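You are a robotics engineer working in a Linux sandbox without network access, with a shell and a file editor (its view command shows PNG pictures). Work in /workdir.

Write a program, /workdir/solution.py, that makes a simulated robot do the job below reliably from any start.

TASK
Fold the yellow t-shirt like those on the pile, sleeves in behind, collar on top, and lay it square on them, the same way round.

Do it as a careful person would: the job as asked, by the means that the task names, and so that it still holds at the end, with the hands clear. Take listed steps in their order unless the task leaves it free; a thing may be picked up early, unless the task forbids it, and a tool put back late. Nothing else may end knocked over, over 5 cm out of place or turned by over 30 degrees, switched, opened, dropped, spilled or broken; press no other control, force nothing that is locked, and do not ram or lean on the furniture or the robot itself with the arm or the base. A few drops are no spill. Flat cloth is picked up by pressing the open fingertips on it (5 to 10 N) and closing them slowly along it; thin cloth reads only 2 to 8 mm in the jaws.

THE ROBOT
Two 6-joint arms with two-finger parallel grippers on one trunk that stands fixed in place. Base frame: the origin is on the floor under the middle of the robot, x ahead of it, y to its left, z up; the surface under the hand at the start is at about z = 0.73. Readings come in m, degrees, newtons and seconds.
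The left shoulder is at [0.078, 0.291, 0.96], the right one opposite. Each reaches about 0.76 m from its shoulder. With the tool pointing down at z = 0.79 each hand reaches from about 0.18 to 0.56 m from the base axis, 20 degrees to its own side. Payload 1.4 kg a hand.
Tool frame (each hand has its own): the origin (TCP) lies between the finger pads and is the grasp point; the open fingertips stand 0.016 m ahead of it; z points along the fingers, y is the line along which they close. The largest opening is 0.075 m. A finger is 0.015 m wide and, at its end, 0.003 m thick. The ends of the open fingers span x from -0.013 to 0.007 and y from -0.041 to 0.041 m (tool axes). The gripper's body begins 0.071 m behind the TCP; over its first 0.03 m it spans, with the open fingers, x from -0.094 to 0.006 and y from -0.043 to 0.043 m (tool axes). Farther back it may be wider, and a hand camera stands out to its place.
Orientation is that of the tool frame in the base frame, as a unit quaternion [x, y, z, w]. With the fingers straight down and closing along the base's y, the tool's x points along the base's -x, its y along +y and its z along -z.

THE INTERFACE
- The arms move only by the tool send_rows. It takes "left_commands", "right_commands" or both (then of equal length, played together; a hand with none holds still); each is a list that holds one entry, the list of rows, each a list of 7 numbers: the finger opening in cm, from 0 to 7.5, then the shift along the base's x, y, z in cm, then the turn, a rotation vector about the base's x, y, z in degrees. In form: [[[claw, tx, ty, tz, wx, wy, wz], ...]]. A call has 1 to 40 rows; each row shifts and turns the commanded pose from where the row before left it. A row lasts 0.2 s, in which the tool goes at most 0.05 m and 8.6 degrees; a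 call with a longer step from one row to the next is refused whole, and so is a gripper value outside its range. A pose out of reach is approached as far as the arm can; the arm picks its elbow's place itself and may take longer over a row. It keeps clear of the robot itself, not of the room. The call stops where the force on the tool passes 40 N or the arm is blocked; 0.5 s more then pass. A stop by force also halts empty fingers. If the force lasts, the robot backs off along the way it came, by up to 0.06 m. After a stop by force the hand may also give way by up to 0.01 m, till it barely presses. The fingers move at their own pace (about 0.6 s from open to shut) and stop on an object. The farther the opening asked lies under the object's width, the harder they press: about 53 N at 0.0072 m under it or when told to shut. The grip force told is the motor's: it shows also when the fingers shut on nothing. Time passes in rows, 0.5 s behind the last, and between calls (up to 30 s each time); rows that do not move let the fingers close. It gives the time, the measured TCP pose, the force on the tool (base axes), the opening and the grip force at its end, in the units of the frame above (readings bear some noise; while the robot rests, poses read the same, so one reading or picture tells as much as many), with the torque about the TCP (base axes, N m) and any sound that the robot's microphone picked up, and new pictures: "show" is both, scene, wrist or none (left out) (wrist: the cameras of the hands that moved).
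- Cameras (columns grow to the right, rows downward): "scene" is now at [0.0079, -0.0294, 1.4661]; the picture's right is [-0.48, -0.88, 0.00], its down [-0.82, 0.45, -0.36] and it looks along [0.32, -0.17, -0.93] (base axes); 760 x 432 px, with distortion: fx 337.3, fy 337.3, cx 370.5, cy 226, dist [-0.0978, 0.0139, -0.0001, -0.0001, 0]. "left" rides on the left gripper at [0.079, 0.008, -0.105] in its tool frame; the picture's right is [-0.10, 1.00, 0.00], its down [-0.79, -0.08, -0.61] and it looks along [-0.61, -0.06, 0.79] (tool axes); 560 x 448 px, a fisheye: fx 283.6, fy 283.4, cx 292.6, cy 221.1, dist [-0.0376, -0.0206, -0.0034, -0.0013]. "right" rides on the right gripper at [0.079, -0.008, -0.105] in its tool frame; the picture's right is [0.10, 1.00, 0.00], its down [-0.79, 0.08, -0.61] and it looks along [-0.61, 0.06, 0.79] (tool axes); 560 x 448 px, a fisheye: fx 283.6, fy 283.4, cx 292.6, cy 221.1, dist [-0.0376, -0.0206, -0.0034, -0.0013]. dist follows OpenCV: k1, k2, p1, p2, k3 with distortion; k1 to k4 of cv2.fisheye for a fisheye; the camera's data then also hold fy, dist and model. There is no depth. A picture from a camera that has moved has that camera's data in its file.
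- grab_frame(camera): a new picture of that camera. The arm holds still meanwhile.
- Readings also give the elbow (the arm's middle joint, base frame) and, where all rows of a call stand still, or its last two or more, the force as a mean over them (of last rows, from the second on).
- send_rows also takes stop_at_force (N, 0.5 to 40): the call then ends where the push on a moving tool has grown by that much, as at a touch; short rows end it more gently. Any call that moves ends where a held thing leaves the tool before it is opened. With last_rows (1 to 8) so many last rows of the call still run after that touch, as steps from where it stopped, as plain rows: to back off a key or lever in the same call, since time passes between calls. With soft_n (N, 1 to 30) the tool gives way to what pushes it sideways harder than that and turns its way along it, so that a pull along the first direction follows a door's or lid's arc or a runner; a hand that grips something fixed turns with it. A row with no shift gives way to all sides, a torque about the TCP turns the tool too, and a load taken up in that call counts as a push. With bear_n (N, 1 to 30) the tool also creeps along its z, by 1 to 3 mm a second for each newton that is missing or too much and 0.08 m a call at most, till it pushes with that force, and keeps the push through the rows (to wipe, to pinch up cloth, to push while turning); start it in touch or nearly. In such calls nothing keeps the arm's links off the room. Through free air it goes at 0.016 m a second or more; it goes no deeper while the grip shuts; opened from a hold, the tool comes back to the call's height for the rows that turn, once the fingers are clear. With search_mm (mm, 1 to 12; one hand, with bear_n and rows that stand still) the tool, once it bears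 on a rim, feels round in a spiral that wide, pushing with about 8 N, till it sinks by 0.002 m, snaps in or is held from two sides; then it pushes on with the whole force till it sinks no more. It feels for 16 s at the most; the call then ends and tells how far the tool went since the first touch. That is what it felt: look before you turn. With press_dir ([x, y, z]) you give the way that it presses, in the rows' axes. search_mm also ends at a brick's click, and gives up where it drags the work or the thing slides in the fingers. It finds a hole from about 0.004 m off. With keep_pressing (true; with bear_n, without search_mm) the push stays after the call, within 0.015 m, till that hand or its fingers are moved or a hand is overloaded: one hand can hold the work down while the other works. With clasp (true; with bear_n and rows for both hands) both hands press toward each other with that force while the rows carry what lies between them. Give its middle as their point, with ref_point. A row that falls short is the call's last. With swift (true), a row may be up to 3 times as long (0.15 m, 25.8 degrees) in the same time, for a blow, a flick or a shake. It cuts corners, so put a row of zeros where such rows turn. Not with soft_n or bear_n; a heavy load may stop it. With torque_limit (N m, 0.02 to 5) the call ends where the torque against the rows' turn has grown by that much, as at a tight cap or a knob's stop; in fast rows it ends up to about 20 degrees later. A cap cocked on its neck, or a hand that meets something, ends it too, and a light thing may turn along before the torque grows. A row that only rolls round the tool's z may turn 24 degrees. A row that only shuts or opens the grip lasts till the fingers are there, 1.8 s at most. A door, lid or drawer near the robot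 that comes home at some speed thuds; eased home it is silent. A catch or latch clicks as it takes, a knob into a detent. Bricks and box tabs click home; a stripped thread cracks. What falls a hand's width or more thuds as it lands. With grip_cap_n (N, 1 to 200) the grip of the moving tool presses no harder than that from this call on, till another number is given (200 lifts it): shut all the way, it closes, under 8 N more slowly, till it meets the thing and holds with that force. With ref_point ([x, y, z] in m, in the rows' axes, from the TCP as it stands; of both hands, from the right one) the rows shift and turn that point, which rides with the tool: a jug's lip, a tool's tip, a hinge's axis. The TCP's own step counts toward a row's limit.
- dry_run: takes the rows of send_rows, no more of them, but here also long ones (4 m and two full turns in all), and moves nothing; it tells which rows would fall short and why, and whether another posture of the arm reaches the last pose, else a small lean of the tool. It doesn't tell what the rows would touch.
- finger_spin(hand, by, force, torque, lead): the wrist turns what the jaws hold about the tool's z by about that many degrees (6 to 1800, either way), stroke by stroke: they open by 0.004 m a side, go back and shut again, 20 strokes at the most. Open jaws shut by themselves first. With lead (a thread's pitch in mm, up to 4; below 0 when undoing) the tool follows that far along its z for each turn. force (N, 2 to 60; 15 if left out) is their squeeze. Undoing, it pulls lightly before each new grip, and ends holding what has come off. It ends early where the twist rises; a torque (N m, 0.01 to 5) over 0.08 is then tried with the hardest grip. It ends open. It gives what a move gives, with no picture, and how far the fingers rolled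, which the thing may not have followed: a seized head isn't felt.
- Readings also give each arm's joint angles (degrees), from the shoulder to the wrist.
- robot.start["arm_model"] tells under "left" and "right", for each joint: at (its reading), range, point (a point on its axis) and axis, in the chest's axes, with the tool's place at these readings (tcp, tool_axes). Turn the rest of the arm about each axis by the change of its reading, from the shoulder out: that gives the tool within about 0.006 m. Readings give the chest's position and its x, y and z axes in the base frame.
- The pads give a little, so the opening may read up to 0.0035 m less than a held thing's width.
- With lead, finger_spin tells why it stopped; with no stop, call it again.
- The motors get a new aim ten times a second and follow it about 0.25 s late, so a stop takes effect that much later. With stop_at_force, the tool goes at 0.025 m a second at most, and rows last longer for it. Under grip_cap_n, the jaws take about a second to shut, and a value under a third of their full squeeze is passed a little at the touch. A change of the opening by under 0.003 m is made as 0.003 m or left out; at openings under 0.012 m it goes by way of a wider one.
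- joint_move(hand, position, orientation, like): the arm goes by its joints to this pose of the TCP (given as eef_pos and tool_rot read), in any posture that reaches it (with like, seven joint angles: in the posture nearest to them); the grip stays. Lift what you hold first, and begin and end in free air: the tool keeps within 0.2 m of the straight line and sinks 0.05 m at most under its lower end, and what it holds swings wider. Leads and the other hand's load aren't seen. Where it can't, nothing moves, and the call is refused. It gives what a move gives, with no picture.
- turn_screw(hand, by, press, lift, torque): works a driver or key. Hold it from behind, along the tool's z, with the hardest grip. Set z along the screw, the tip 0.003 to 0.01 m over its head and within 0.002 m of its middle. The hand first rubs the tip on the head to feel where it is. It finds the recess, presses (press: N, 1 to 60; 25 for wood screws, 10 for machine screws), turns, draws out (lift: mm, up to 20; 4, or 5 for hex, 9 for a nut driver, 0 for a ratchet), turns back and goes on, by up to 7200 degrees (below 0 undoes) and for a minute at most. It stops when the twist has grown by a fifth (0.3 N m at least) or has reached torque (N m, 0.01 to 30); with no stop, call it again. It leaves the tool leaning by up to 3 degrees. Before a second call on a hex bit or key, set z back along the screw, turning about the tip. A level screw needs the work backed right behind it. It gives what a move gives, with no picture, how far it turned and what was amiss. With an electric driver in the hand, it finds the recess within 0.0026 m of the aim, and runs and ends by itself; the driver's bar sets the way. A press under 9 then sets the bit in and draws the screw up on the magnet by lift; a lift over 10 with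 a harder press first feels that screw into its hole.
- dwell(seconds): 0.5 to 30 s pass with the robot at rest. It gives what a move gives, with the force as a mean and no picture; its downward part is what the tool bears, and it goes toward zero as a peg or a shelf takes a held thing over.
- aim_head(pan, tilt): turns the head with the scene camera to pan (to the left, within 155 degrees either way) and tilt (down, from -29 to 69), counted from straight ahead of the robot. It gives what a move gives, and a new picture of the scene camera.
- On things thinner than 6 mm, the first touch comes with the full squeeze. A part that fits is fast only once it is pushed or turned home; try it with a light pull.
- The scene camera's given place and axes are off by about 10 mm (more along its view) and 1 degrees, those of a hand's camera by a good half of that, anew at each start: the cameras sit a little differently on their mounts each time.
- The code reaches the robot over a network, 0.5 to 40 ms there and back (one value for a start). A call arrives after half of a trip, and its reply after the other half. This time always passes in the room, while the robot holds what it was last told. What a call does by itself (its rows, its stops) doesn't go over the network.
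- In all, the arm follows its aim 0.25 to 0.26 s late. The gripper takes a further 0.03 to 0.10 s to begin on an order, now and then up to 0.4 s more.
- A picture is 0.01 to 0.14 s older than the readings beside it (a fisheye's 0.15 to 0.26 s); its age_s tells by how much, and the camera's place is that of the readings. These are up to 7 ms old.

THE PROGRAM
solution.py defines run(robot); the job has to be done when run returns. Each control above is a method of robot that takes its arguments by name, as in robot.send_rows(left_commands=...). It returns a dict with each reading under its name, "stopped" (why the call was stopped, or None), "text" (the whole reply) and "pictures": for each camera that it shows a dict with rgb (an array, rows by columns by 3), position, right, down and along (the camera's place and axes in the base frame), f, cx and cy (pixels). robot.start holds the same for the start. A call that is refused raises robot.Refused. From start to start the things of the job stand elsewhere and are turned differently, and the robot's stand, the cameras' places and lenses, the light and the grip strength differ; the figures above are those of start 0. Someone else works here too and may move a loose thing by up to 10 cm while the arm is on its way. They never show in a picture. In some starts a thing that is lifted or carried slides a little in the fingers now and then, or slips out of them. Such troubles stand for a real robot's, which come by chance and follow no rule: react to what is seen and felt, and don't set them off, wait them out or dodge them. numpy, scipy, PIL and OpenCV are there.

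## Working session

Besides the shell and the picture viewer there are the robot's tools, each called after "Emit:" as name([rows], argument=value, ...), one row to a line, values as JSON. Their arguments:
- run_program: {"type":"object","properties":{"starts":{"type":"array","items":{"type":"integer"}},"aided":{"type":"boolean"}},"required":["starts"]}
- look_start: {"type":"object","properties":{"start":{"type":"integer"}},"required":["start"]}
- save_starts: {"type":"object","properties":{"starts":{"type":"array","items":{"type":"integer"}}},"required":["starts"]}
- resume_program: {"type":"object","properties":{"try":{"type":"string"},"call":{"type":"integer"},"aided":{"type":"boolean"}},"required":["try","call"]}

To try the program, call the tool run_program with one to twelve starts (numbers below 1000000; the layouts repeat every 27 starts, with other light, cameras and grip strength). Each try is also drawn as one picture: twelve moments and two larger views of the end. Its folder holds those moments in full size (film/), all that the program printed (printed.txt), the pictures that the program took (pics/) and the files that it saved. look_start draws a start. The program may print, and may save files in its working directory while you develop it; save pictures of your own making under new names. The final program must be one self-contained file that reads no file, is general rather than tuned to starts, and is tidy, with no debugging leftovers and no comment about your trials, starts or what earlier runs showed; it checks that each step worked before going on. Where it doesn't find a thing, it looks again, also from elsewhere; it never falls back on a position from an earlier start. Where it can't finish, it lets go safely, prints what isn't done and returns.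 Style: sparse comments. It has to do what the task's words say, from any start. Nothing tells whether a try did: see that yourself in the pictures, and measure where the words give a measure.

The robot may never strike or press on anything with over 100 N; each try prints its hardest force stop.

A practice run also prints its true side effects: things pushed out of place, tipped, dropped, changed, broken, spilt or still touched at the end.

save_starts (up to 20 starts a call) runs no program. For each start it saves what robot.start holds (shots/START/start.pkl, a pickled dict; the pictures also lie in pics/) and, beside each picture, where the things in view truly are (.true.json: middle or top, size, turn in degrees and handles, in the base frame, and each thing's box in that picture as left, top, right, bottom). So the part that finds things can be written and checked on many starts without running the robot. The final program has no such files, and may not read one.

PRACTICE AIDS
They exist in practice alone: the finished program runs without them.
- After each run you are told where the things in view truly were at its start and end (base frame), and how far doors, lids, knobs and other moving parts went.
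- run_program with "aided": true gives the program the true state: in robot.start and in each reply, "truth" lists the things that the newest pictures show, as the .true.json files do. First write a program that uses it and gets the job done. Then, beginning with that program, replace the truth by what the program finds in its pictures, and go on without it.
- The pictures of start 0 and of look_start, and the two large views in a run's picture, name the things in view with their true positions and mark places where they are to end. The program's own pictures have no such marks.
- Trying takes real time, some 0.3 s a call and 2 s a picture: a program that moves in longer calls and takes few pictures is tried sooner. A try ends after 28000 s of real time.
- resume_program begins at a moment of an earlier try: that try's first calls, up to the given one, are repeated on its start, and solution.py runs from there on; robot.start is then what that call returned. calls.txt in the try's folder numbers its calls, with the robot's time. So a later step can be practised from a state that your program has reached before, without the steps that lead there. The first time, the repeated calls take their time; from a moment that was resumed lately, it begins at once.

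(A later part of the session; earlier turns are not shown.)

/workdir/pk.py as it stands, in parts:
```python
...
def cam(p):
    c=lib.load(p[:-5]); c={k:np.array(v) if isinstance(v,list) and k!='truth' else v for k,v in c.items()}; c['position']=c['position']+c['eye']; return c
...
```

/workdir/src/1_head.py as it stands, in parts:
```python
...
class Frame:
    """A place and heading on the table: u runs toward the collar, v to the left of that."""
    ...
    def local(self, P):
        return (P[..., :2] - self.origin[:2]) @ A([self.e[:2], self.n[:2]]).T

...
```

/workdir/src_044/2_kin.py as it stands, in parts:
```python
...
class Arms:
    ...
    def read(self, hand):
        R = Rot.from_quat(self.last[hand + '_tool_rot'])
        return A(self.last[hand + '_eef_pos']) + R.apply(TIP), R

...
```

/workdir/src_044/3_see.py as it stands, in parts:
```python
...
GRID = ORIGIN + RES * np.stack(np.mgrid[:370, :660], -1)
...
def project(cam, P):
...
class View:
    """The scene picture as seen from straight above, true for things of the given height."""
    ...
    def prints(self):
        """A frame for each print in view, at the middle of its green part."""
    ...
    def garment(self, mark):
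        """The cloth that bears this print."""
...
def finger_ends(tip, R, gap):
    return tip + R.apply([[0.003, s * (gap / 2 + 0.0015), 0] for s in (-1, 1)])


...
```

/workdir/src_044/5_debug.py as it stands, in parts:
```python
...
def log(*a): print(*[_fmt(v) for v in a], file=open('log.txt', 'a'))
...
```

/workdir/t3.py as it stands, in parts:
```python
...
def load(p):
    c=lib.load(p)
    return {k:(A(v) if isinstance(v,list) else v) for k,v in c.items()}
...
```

View /workdir/v/b.png

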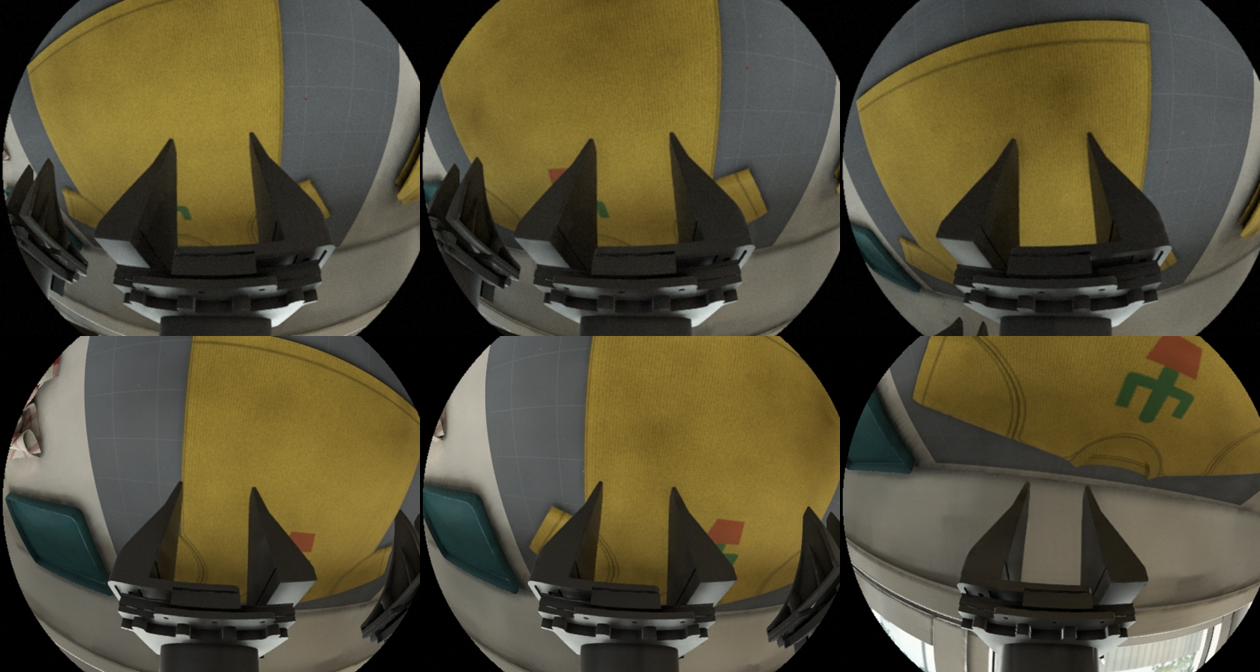

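View /workdir/v/a.png

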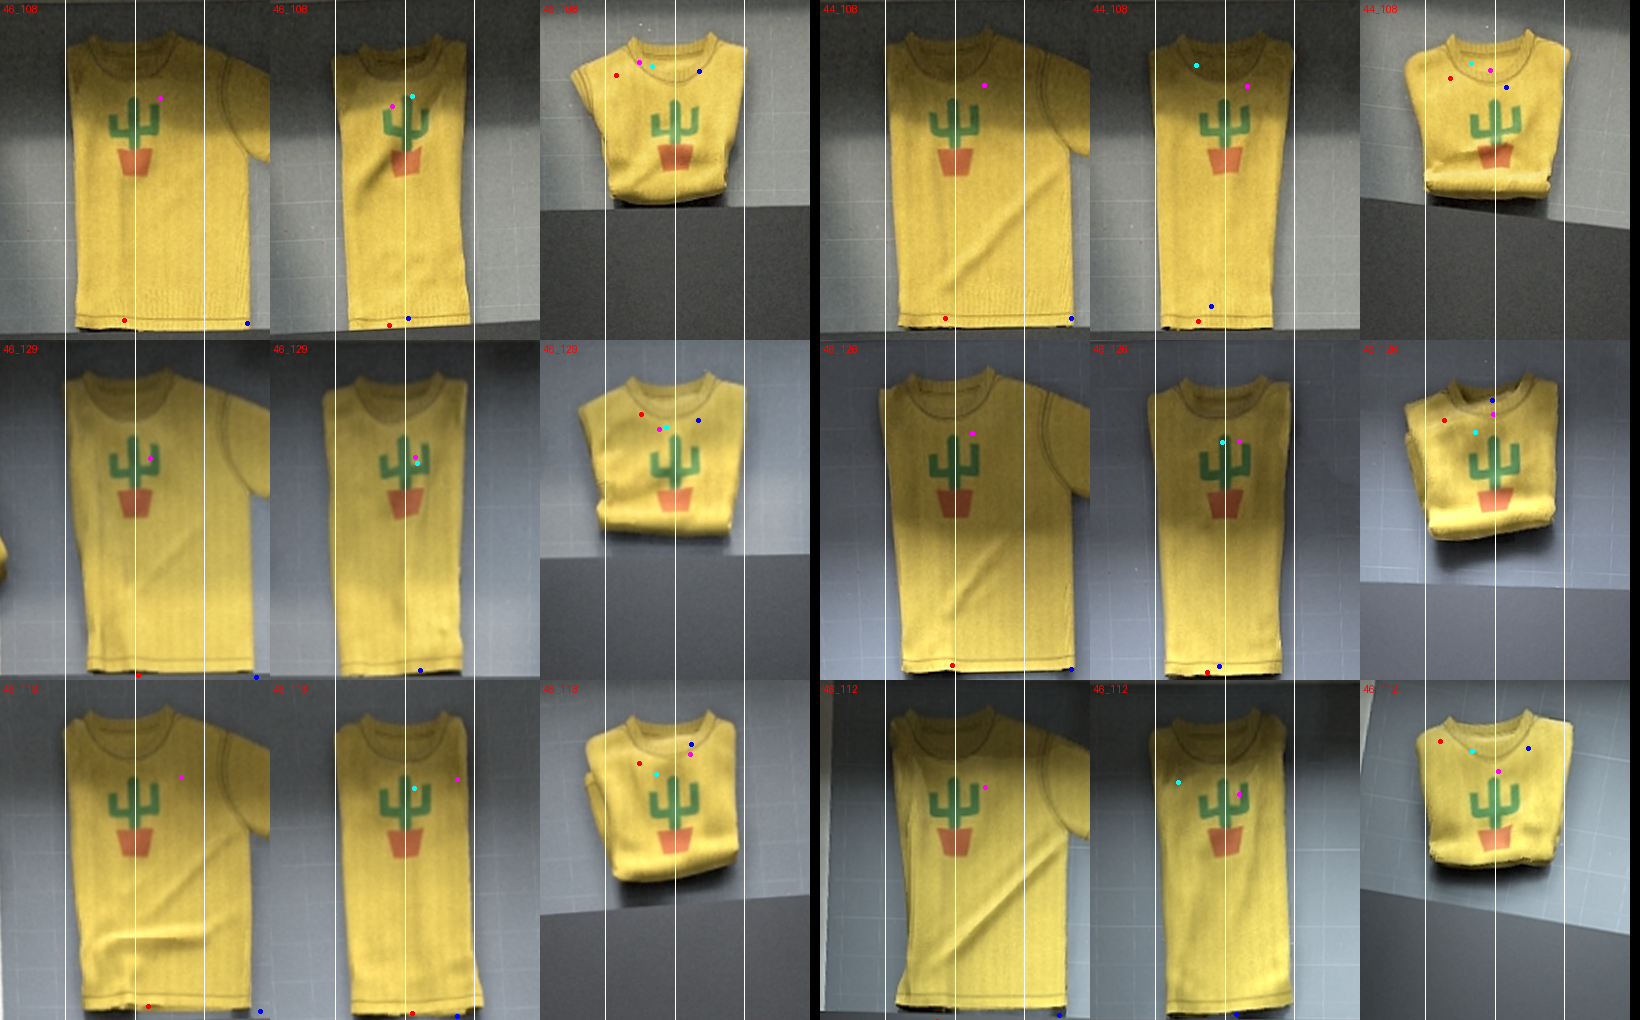

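```bash
cd /workdir && cat > fl2.py <<'E'
import sys,glob,json,re,numpy as np,solution as S
from pk import cam
R=[]
for run in sys.argv[1].split(','):
  for d in sorted(glob.glob(f'runs/{run}_start*')):
    L=open(d+'/log.txt').read()
    if '#half' not in L: continue
    P=sorted(glob.glob(d+'/p*look_fold_side_scene.json'))[-1:]+sorted(glob.glob(d+'/p*look_fold_half_scene.json'))[-1:]; o=[]
    for p,z in zip(P,(0.008,0.012)):
        q=cam(p); t=[t for t in q['truth'] if t['name']=='yellow t-shirt'][0]; V=S.View(q,z)
        m=min(V.prints(),key=S.Frame(t['centre'],0).distance); k=V.garment(m); u,v=m.local(S.GRID[k]).T
        o+=[v[u>0.04].max(),-v[u>0.04].min(),v[abs(u+0.04)<0.01].max(),-v[abs(u+0.04)<0.01].min()]
    o=np.array(o)*1000; first=int(re.findall(r'#side (\S+)',L)[0]); hf=re.findall(r'#half (.*)',L)[-1]
    g=re.findall(r'lift .*g ([\d.]+)/(\d+) .*g ([\d.]+)/(\d+)',L[L.index('#half'):])[0]
    sp=re.findall(r'#side .* n(\S+) f(\S+)',L)
    R.append([first,*o]); print(d[5:].ljust(13),'%2d'%first,'strip sh %3d %3d mid %3d %3d | half sh %3d %3d mid %3d %3d'%tuple(o),'| flare %3d %3d'%(o[4]-o[6],o[5]-o[7]),hf,'%s/%s %s/%s'%g,[s[1] for s in sp[-2:]])
R=np.array(R)
for f in (1,-1): print(f,R[R[:,0]==f,1:].mean(0).round(),R[R[:,0]==f,1:].std(0).round())
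E
python3 fl2.py 039,042,044,046
```

```text
039_start0     1 strip sh  92  85 mid  89  78 | half sh 104  86 mid 100  81 | flare   3   4 0.150 0.055 0.130 7.3/22 6.5/23 ['0.330', '0.338']
039_start12   -1 strip sh  87  91 mid  81  89 | half sh 103 100 mid  86  88 | flare  17  12 0.150 0.066 0.119 7.7/29 6.4/19 ['0.330', '0.334']
039_start13    1 strip sh  82  75 mid  78  70 | half sh 119  85 mid  88  74 | flare  31  11 0.150 0.055 0.130 7.4/18 6.8/25 ['0.350', '0.350']
039_start16    1 strip sh  77  84 mid  72  81 | half sh  84  94 mid  77  89 | flare   6   5 0.150 0.055 0.130 7.1/23 7.0/25 ['0.330', '0.336']
039_start18    1 strip sh  82  79 mid  82  76 | half sh 100  85 mid  88  72 | flare  11  12 0.150 0.055 0.130 6.7/26 6.7/27 ['0.330', '0.342']
039_start19   -1 strip sh  80  84 mid  79  79 | half sh  99  97 mid  85  80 | flare  14  16 0.150 0.055 0.130 7.0/18 6.5/23 ['0.330', '0.338']
039_start2    -1 strip sh  88  67 mid  72  76 | half sh  92  65 mid  94  79 | flare  -2 -14 0.150 0.055 0.130 7.7/51 7.4/14 ['0.346', '0.350']
039_start20    1 strip sh  83  77 mid  78  70 | half sh  90  78 mid  81  76 | flare   8   2 0.150 0.055 0.130 7.1/17 6.8/22 ['0.330', '0.341']
039_start23    1 strip sh  86  87 mid  83  89 | half sh 103  92 mid  95  86 | flare   8   5 0.149 0.055 0.130 6.6/32 6.6/27 ['0.330', '0.334']
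039_start4     1 strip sh 109  88 mid  99  83 | half sh 128  93 mid 102  87 | flare  25   5 0.150 0.055 0.130 7.4/22 6.5/17 ['0.330', '0.337']
039_start7     1 strip sh  93  82 mid  84  80 | half sh 102  86 mid  96  82 | flare   5   3 0.150 0.055 0.130 6.2/14 6.6/23 ['0.350', '0.345']
039_start9     1 strip sh  93  90 mid  82  85 | half sh 102  90 mid  82  87 | flare  19   3 0.150 0.055 0.130 7.6/20 6.5/16 ['0.345', '0.340']
042_start108   1 strip sh 101  83 mid  90  78 | half sh 107  96 mid  97  78 | flare   9  18 0.150 0.055 0.130 6.6/22 6.9/21 ['0.330', '0.336']
042_start109   1 strip sh  88  88 mid  87  84 | half sh 108  89 mid  88  85 | flare  19   3 0.150 0.055 0.130 6.8/15 7.0/20 ['0.346', '0.350']
042_start110  -1 strip sh  94  83 mid  83  85 | half sh 108  90 mid  91  85 | flare  17   5 0.150 0.055 0.130 6.6/21 6.6/22 ['0.346', '0.350']
042_start115   1 strip sh  95  86 mid  86  79 | half sh 113  87 mid  93  80 | flare  20   6 0.150 0.055 0.130 6.7/27 6.7/24 ['0.350', '0.342']
042_start120  -1 strip sh  84  85 mid  70  86 | half sh  98  90 mid  97  86 | flare   0   3 0.150 0.059 0.126 6.5/21 6.8/23 ['0.330', '0.338']
042_start121   1 strip sh  86  82 mid  79  68 | half sh 103  79 mid  89  68 | flare  13  10 0.150 0.081 0.104 6.8/26 6.8/19 ['0.350', '0.350']
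042_start122   1 strip sh  86  83 mid  80  79 | half sh  99  97 mid  83  85 | flare  15  12 0.150 0.055 0.130 7.2/19 7.2/21 ['0.350', '0.350']
042_start125  -1 strip sh  92  93 mid  80  91 | half sh 102  96 mid  97  88 | flare   4   8 0.150 0.055 0.130 7.2/18 6.8/18 ['0.350', '0.350']
042_start127   1 strip sh  93  86 mid  83  80 | half sh 102  86 mid  91  80 | flare  11   6 0.150 0.064 0.121 6.6/28 6.6/24 ['0.330', '0.342']
042_start132  -1 strip sh  82  86 mid  81  81 | half sh  94  90 mid  85  83 | flare   9   7 0.150 0.055 0.130 6.6/20 6.3/18 ['0.350', '0.350']
042_start133  -1 strip sh  87  91 mid  79  87 | half sh  95 101 mid 102  88 | flare  -6  13 0.150 0.055 0.130 6.9/28 6.6/24 ['0.332', '0.348']
042_start134   1 strip sh  84  83 mid  75  78 | half sh  90  85 mid  74  83 | flare  16   1 0.150 0.055 0.130 7.3/21 7.0/19 ['0.330', '0.331']
044_start108   1 strip sh  99  88 mid  88  75 | half sh 117  93 mid  93  78 | flare  24  14 0.150 0.066 0.130 7.2/25 7.2/17 ['0.330', '0.334']
044_start111   1 strip sh 104  81 mid  91  78 | half sh 105 108 mid  93  80 | flare  12  28 0.147 0.066 0.130 7.5/24 6.3/19 ['0.332', '0.337']
044_start112   1 strip sh  96  84 mid  86  77 | half sh 103  97 mid  88  81 | flare  15  15 0.150 0.066 0.130 7.2/20 6.5/18 ['0.333', '0.337']
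044_start114  -1 strip sh  87  85 mid  76  84 | half sh  99  97 mid  78  84 | flare  21  13 0.150 0.066 0.130 6.7/18 6.7/18 ['0.350', '0.348']
044_start116  -1 strip sh  92  80 mid  74  81 | half sh  99  83 mid  74  84 | flare  24   0 0.150 0.066 0.130 7.7/20 7.2/16 ['0.330', '0.344']
044_start117   1 strip sh  96  77 mid  84  78 | half sh 107  84 mid  86  81 | flare  21   2 0.150 0.066 0.130 6.8/19 7.1/24 ['0.343', '0.340']
044_start120  -1 strip sh  91  90 mid  71  93 | half sh  98  99 mid  79  92 | flare  18   6 0.150 0.066 0.130 7.2/25 6.8/23 ['0.330', '0.342']
044_start121   1 strip sh  92  81 mid  78  76 | half sh 110  95 mid  82  83 | flare  27  12 0.150 0.066 0.130 6.1/54 5.3/54 ['0.350', '0.350']
044_start123  -1 strip sh  77  82 mid  75  88 | half sh  90  93 mid  76  87 | flare  14   5 0.150 0.066 0.130 6.1/50 6.1/50 ['0.350', '0.350']
044_start125  -1 strip sh  85  93 mid  78  89 | half sh  99  86 mid  83  85 | flare  16   0 0.150 0.066 0.130 7.0/18 6.8/20 ['0.350', '0.350']
044_start127   1 strip sh  80  79 mid  83  70 | half sh  95  78 mid  98  70 | flare  -2   8 0.144 0.066 0.130 5.1/56 6.6/27 ['0.330', '0.340']
044_start133  -1 strip sh  86  82 mid  77  79 | half sh 111  87 mid  76  77 | flare  35   9 0.150 0.066 0.130 7.3/21 6.6/23 ['0.332', '0.346']
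046_start108   1 strip sh  93  78 mid  82  72 | half sh 132  93 mid  93  70 | flare  38  23 0.150 0.067 0.129 4.8/53 6.9/21 ['0.330', '0.336']
046_start112   1 strip sh  97  76 mid  86  76 | half sh 101  98 mid  85  82 | flare  16  16 0.150 0.066 0.130 11.7/58 10.7/52 ['0.333', '0.334']
046_start113   1 strip sh  90  79 mid  81  81 | half sh 113  76 mid  98  80 | flare  14  -4 0.150 0.066 0.130 6.8/27 6.7/22 ['0.350', '0.350']
046_start119   1 strip sh  80  83 mid  74  78 | half sh  93  82 mid  79  79 | flare  14   3 0.150 0.066 0.130 6.8/28 7.7/30 ['0.350', '0.350']
046_start124   1 strip sh  91  75 mid  81  78 | half sh 110  85 mid  85  78 | flare  25   6 0.150 0.066 0.130 6.3/20 6.7/25 ['0.330', '0.341']
046_start125  -1 strip sh  88  88 mid  77  88 | half sh 103  94 mid  81  86 | flare  21   7 0.150 0.066 0.130 7.0/22 6.8/22 ['0.350', '0.350']
046_start126   1 strip sh  97  82 mid  85  74 | half sh 113  80 mid 100  75 | flare  12   5 0.150 0.066 0.130 6.6/59 5.1/59 ['0.330', '0.343']
046_start128   1 strip sh  81  84 mid  73  79 | half sh  97  90 mid  79  84 | flare  18   5 0.145 0.066 0.130 7.0/22 8.2/28 ['0.330', '0.335']
046_start129   1 strip sh 104  77 mid  96  71 | half sh 122  89 mid  98  79 | flare  24   9 0.150 0.066 0.130 7.0/16 7.0/17 ['0.330', '0.338']
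046_start130   1 strip sh  90  93 mid  80  87 | half sh 101 105 mid  80  99 | flare  20   5 0.150 0.066 0.130 6.8/22 6.1/21 ['0.337', '0.350']
046_start131   1 strip sh  86  73 mid  77  72 | half sh  94  81 mid  78  71 | flare  16   9 0.145 0.066 0.130 6.8/26 6.8/25 ['0.330', '0.340']
1 [ 91.  83.  83.  78. 106.  89.  89.  81.] [ 8.  5.  6.  5. 11.  8.  8.  6.]
-1 [ 87.  86.  77.  85. 100.  92.  86.  85.] [4. 6. 4. 5. 5. 9. 9. 4.]
```

```bash
cd /workdir && python3 - <<'E'
from PIL import Image,ImageDraw
import glob,json,numpy as np,solution as S,lib
D=sorted(glob.glob('runs/046_start*')); W=Image.new('RGB',(230*8,230*3)); i=0
for d in D:
    for h in ('left','right'):
        P=sorted(glob.glob(d+f'/p??_take_packet_{h}.png'))
        if not P: continue
        c=lib.load(P[-1][:-4]); c={k:np.array(v) if isinstance(v,list) else v for k,v in c.items()}; R=S.Rot.from_quat(c['quat']); c['position']=c['position']+R.apply(c['lens'])
        m=S.project(c,S.finger_ends(c['tip'],R,c['gap'])).mean(0).astype(int)
        im=Image.open(P[-1]).crop((m[0]-115,m[1]-130,m[0]+115,m[1]+100)); im=im if h=='left' else im.transpose(Image.FLIP_LEFT_RIGHT)
        k=ImageDraw.Draw(im); k.text((3,3),d[14:]+h,fill='red'); k.ellipse([113,128,117,132],fill='red'); W.paste(im,(230*(i%8),230*(i//8))); i+=1
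W.save('v/b.png')
E
grep -h -E '^(gather|take_packet)' runs/046_start1*/log.txt | grep -E 'g [0-9]\.[0-9]/' | sed -E 's/^(\w+).*g ([0-9.]+\/[0-9]+) .*g ([0-9.]+\/[0-9]+)/\1 \2 \3/' | paste - - ; python3 ll.py 046
```

```text
gather 7.8/51 8.1/19	take_packet 7.5/49 7.8/19
gather 8.8/29 7.9/52	take_packet 8.6/29 7.8/51
gather 8.6/21 7.3/39	take_packet 8.6/20 7.2/38
gather 7.4/17 7.7/10	take_packet 7.2/14 7.5/8
gather 7.6/18 8.1/15	take_packet 7.0/15 7.7/13
gather 8.0/17 6.8/43	take_packet 7.6/16 6.6/42
gather 6.6/59 7.4/59	take_packet 6.6/59 7.4/59
gather 7.4/17 7.4/13	take_packet 7.4/16 7.4/12
gather 7.8/23 8.1/50	take_packet 7.6/20 8.1/50
gather 7.8/14 7.5/52	take_packet 7.5/11 7.5/51
gather 7.1/12 7.8/11	take_packet 6.8/10 7.8/11
046_start108  hemL   57   54 hemR   48  -54 near  -92   79 -103  -64 nk  98 -24 edge  89 -100 len 0.217  liftz    2  -20 7.8 51 8.1 19 > 7.5 7.8
046_start112  hemL   56   68 hemR   46  -45 near -113   85 -112  -64 nk  70  14 edge  94  -91 len 0.201  liftz  -15  -27 8.8 29 7.9 52 > 8.6 7.7
046_start113  hemL   39   23 hemR   56  -46 near -111   54 -108 -102 nk  82 -45 edge  92  -94 len 0.214  liftz  -20  -29 8.6 21 7.3 39 > 8.6 7.2
046_start119  hemL   51   26 hemR   45  -48 near -111   58 -109  -87 nk  80 -11 edge  83  -86 len 0.204  liftz  -28  -35 7.4 17 7.7 10 > 7.0 7.5
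046_start124  hemL   80   47 hemR   72  -29 near  -82   68  -89  -76 nk 108  -4 edge  89  -90 len 0.208  liftz  -43  -38 7.6 18 8.1 15 > 7.0 7.6
046_start125  hemL   41   40 hemR   38  -19 near -117   78 -119  -73 nk  65  -3 edge  92  -94 len 0.199  liftz  -29  -37 8.0 17 6.8 43 > 7.6 6.6
046_start126  hemL   46   44 hemR   66  -19 near -105   72  -97  -82 nk  85 -24 edge  94  -93 len 0.201  liftz  -14  -33 6.6 59 7.4 59 > 6.6 7.4
046_start128  hemL   41   50 hemR   34  -51 near -119   86 -131  -52 nk  66   0 edge  85  -88 len 0.207  liftz  -14  -28 7.4 17 7.4 13 > 7.0 7.4
046_start129  hemL   49   26 hemR   37  -46 near -107   88 -127  -75 nk  73 -16 edge  96 -100 len 0.205  liftz  -39  -34 7.8 23 8.1 50 > 7.6 8.1
046_start130  hemL   53    9 hemR   40  -59 near  -92   87 -113  -70 nk  96   0 edge  94  -96 len 0.213  liftz  -43  -23 7.8 14 7.5 52 > 7.3 7.3
046_start131  hemL   57   33 hemR   52  -16 near -107   82 -108  -56 nk  80   6 edge  81  -83 len 0.202  liftz  -29  -33 7.1 12 7.8 11 > 6.8 7.5
```

View /workdir/v/b.png

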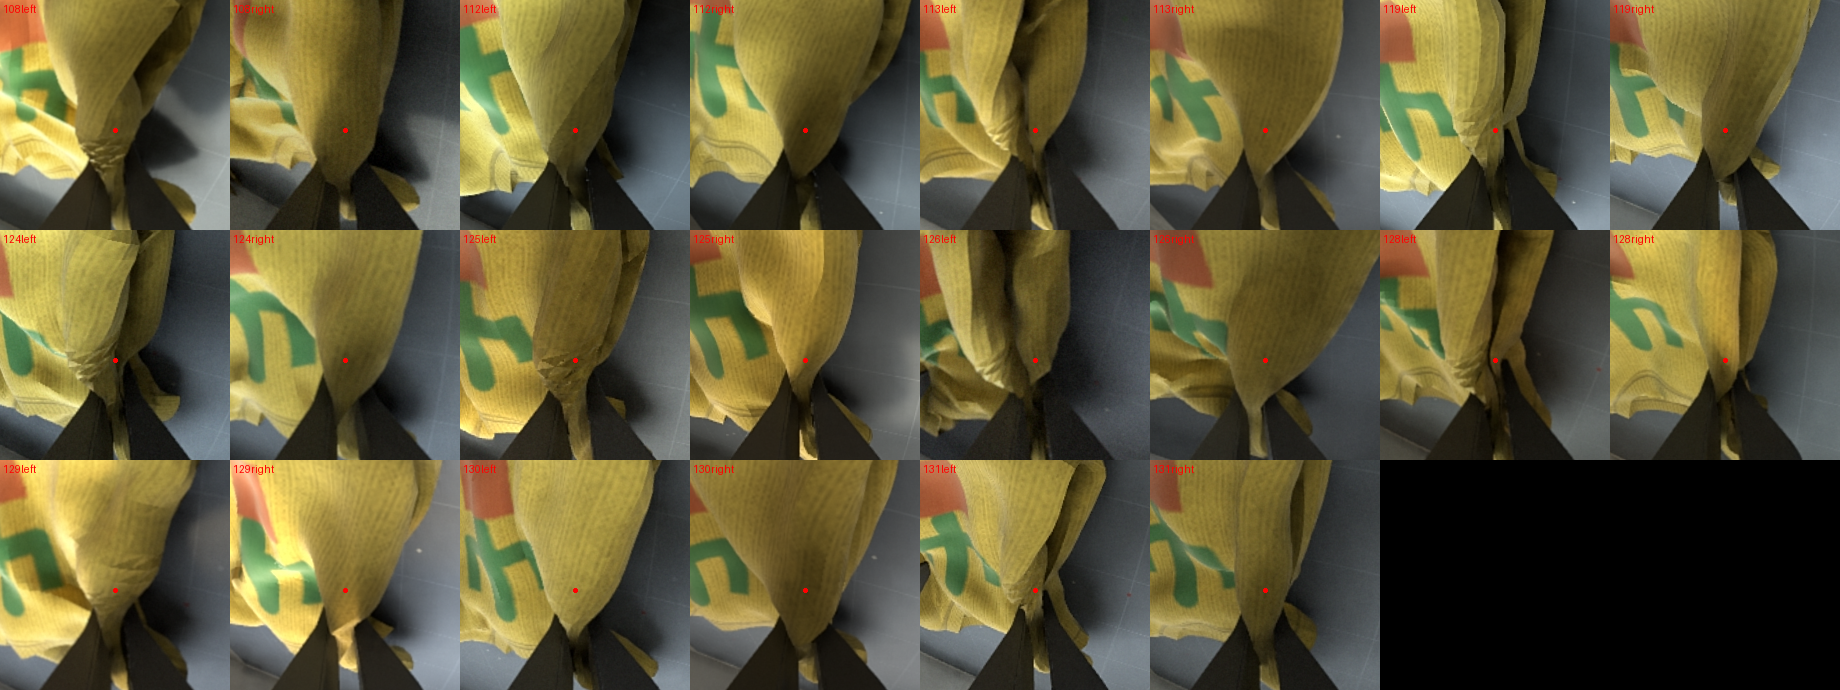

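```bash
cd /workdir && cat bi.py; python3 bi.py 044,046; grep -v truth runs/046_start125/log.txt | cut -c1-200 | sed -n '/#length/,$p'
```

```text
import sys,glob,json,re,numpy as np,solution as S
X=[]
for run in sys.argv[1].split(','):
  for d in sorted(glob.glob(f'runs/{run}_start*')):
    L=open(d+'/log.txt').read().split('\n')
    try:
        T=json.load(open(sorted(glob.glob(d+'/p*look_stack_scene.json'))[-1]))['truth']; t=[t for t in T if t['name']=='yellow t-shirt'][0]
        p=sorted([q for q in T if q['name'].startswith('folded')],key=lambda q:-q['centre'][2]); F=S.Frame(p[0]['centre'],p[0]['yaw']+90)
    except Exception as e: continue
    m=re.search(r'#pile \[(.*?),(.*?),.*?\] (\S+)',[l for l in L if '#pile [' in l][-1]); P=S.Frame((float(m[1]),float(m[2])),float(m[3]))
    st=[l for l in L if l.startswith('stack')]; lay=st[2] if len(st)>2 else st[-1]
    an=np.array([[float(v) for v in a.split()] for a in re.findall(r'\((.*?)\)',lay)])
    c=F.local(np.array(t['corners']))*1000; c=c[np.argsort(c[:,0])]; rot=S.heading_of(c[2:].mean(0)-c[:2].mean(0))
    ce=F.local(np.array(t['centre']))*1000; nk=F.local(np.array(t['neck']))*1000
    X.append([int(run),int(d.split('start')[1]),P.origin[0]*1000,P.origin[1]*1000,P.heading,*(F.local(P.origin)*1000),P.heading-F.heading,an[0,0]-P.heading,an[1,0]-P.heading,an[0,2],an[1,2],*ce,c[:,1].mean(),rot,*nk])
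X=np.array(X); N='run s x y head eu ev eh yawL yawR leanL leanR cu cv mv rot nku nkv'.split()
print(' '.join(n.rjust(5) for n in N))
for x in X[np.lexsort((X[:,0],X[:,1]%27))]: print(' '.join('%5d'%round(v) for v in x))
print(' '.join('%5.1f'%v for v in X.mean(0))); print(' '.join('%5.1f'%v for v in X.std(0)))
np.save('v/bi.npy',X)
  run     s     x     y  head    eu    ev    eh  yawL  yawR leanL leanR    cu    cv    mv   rot   nku   nkv
   44   108   489   297    16   -15     3     1     5    -3   -51    47   -15    -7    -2    -2    93   -12
   46   108   488   296    15   -15     0     1     2    -6   -46    46   -17    -9     0     4    88   -29
   44   111   373   334     3    -4   -13    -2    -1    -2   -16    40    -4   -13   -10     3    97    -8
   44   112   360   279     8     7   -12     0    -1    -2   -32    34   -16   -24   -29    15    91    -9
   46   112   360   279     8     7   -12     0    -1    -2   -32    33    -8    -1     0     1    89     9
   46   113   356   301   -13    -4    17     0     2     2   -29    34    -8    -3    -7     4    94   -22
   44   114   421   354   -17    25   -15    -2     4     0   -26    47    -4     0    -5     3    96     6
   44   116   404   363    15     6    12     0    -1    -3   -29    51   -12    -1    -1    -4    92   -11
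   44   117   544   220     4     8    -7    -2     1    -2   -28    42   -11    -2    -4     1    91    -8
   46   119   428   326    15     9    11     0     0    -3   -21    48    -8     3     0     2    93     3
   44   120   379   383   -26    14    -9    -2     4     2   -18    48    -6     2    -1    -1    99    -4
   44   121   376   415   -37    -4     7    -2     6     6   -15    54    -7    -5    -2    -1    95   -18
   44   123   357   403   -12    -2     6    -1     3     0   -26    45    -9    -4    -5     1    91    -1
   46   124   297   320     7   -24     2    -1    -1    -2   -18    33    -7     1     1     1    92    -3
   44   125   466   305   -22    21     1    -1     9     1   -18    44    -2    12     7     2    97    12
   46   125   468   303   -21    22     1    -1    11     1   -15    44     1    16    16     1   101    12
   46   126   350   345    10    -9    -1     1     0    -3   -26    49    -6     2     2     8    93   -19
   44   127   469   295     0    -1   -29    -1     1    -1   -31    54   -15    -2    -6     5    95    -6
   46   128   331   327    12    13   -10     1    -1    -3   -16    39    -8     5     2    -5    93    -6
   46   129   388   271    26    13     0    -1    -1    -2   -34    38   -10    -4     0    -2    89   -13
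   46   130   510   255    24   -12     8     0     0    -9   -34    64   -13     3     7    -3    91     7
   46   131   397   315    -3     2   -19    -1     1    -1   -23    43   -10    -1    -4    -1    90    -9
   44   133   326   429   -17     8    -7    -3     4     1   -21    60    -4     1     3    -5   100   -15
 45.0 120.5 406.0 322.4  -0.2   3.0  -3.0  -0.7   2.0  -1.3 -26.3  45.1  -8.7  -1.3  -1.6   1.2  93.4  -6.2
  1.0   7.5  64.2  50.3  16.8  12.4  10.7   1.1   3.3   2.9   9.2   8.0   4.4   7.7   7.9   4.2   3.5  10.7
  #length 0.202
  #effort (np.float64(250064.65759143897), 0, 0)
  #effort (np.float64(631.6285286232103), np.float64(0.15), np.float64(5.0))
  #pile [0.514,0.462,0.73] -11.851 (np.float64(-0.15), np.float64(-5.0))
push_pile        r1242 t116.0 | l 0.514 0.582 0.800 (79 6 -12) e[1,2,11] Fz 1 g 52.6/0
   locate l change [1,-6] d [29,3,1] rot [-1,0,-2] k 0.96 n 104
push_pile        r1252 t122.5 | l 0.482 0.433 0.872 (73 -6 0) e[-3,-4,-8] Fz -1 g 75.0/0
look_push_pile   r1257 t125.5 | l 0.335 0.329 1.080 (1 50 0) e[4,4,0] Fz 1 g 75.0/0 | r 0.344 -0.308 1.086 (0 49 0) e[-2,-1,-2] Fz -2 g 29.8/0
  #effort (np.float64(-233.4483284618553), 0, 0)
  #effort (np.float64(-233.4483284618553), 0, 0)
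  #pile [0.468,0.303,0.73] -21.376 None
bring_pile       r1265 t130.8 | l 0.454 0.349 0.833 (-20 10 -34) e[-4,2,2] Fz -1 g 15.0/0 | r 0.429 0.278 0.845 (-21 12 42) e[-5,0,7] Fz -0 g 13.8/0
   locate l change [-1,-3] d [28,1,1] rot [-2,-1,-1] k 0.87 n 239
   locate r change [-6,-12] d [8,-35,-5] rot [-9,2,2] k 0.95 n 201
bring_pile       r1267 t132.7 | l 0.439 0.375 0.914 (-21 11 -22) e[0,-2,-7] Fz 0 g 15.0/0 | r 0.412 0.285 0.918 (-20 13 45) e[3,1,-7] Fz 0 g 13.8/0
  #effort (np.float64(-310.19755186010644), 0, 0)
  #effort (np.float64(-310.19755186010644), 0, 0)
  #packet [0.426,0.011,0.73] 1.212 [[0.084,-0.084],[0.087,-0.089],[0.092,-0.094],[0.096,-0.098],[0.097,-0.101]] 0.199
  #peep [0.0,0.0] 0.000
gather           r1274 t136.2 | l 0.401 0.088 0.790 (0 12 -12) e[5,0,6] Fz 0 g 65.0/0 | r 0.410 -0.057 0.800 (1 13 11) e[4,1,8] Fz 1 g 64.6/0
   locate l change [-7,-2] d [20,7,2] rot [-2,-2,-3] k 0.96 n 249
   locate r change [-6,2] d [16,-16,-1] rot [-5,0,1] k 0.99 n 274
gather           r1284 t138.6 | l 0.402 0.080 0.740 (1 11 -8) e[1,1,2] Fz 1 g 65.0/0 | r 0.410 -0.050 0.744 (1 13 13) e[2,-1,4] Fz 3 g 64.6/0
gather           r1295 t139.6 | l 0.400 0.082 0.736 (1 11 -8) e[-1,3,-4] Fz 5 g 65.0/0 | r 0.410 -0.050 0.744 (1 13 13) e[2,-1,0] Fz 3 g 64.6/0
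gather           r1334 t142.3 | l 0.403 0.052 0.734 (1 11 -14) e[1,1,1] Fz 5 g 23.2/0 | r 0.408 -0.027 0.743 (1 12 19) e[0,-5,2] Fz 8 g 25.2/0
gather           r1359 t144.0 | l 0.404 0.045 0.736 (1 11 -18) e[2,-3,5] Fz 6 g 8.0/17 | r 0.409 -0.018 0.745 (1 13 22) e[1,1,5] Fz 8 g 6.8/43
take_packet      r1376 t145.1 | l 0.395 0.050 0.747 (1 11 -22) e[0,-1,-7] Fz -1 g 7.6/16 | r 0.401 -0.023 0.757 (1 13 27) e[-1,-1,-6] Fz -1 g 6.6/42
lift             r1409 t148.0 | l 0.370 0.053 0.885 (1 11 -31) e[-1,3,-11] Fz -2 g 7.6/16 | r 0.376 -0.026 0.892 (0 13 36) e[-1,-4,-12] Fz -2 g 6.6/42
  #pile print 0.000 0.147
stack            r1466 t154.5 | l 0.467 0.358 0.797 (-19 12 -33) e[3,4,5] Fz 1 g 7.6/16 | r 0.446 0.289 0.812 (-19 14 47) e[-1,2,14] Fz 2 g 6.4/42
stack            r1486 t157.3 | l 0.487 0.410 0.905 (-10 11 -15) e[2,0,-7] Fz 1 g 29.6/0 | r 0.423 0.228 0.919 (-20 12 44) e[-4,-2,-17] Fz -2 g 30.4/0
look_peek        r1491 t160.7 | l 0.336 0.330 1.079 (0 49 0) e[2,2,0] Fz 2 g 29.6/0 | r 0.355 -0.292 1.089 (0 50 0) e[0,3,5] Fz 3 g 30.4/0
smooth           r1524 t168.9 | l 0.492 0.401 0.896 (-19 11 -5) e[-1,0,-4] Fz 0 g 0.0/39 | r 0.448 0.256 0.891 (-21 12 42) e[0,1,-14] Fz -1 g 0.0/38
look_stack       r1529 t172.5 | l 0.338 0.330 1.080 (0 50 0) e[4,2,0] Fz 2 g 0.0/39 | r 0.359 -0.296 1.088 (0 50 0) e[4,-1,4] Fz 2 g 0.0/38
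  #top [-0.016,0.009] -10.341
push_pile        r1535 t177.3 | l 0.395 0.176 0.794 (-111 -11 0) e[1,-4,5] Fz 2 g 75.0/0
push_pile        r1576 t183.3 | l 0.460 0.328 0.870 (-101 -11 -1) e[-1,1,-9] Fz -2 g 75.0/0
look_push_pile   r1583 t186.8 | l 0.335 0.326 1.078 (0 49 0) e[1,-2,-1] Fz 3 g 75.0/0 | r 0.359 -0.297 1.087 (0 50 0) e[3,-2,3] Fz 0 g 0.0/38
  #returned [0.007,-0.02] -3.725
inspect          r1587 t189.1 | l 0.472 0.443 0.949 (-20 0 11) e[0,-1,-1] Fz -2 g 75.0/0
look_inspect     r1591 t191.2 | l 0.337 0.334 1.080 (0 49 0) e[3,6,1] Fz 2 g 75.0/0 | r 0.359 -0.297 1.087 (0 50 0) e[3,-2,3] Fz 0 g 0.0/38
```

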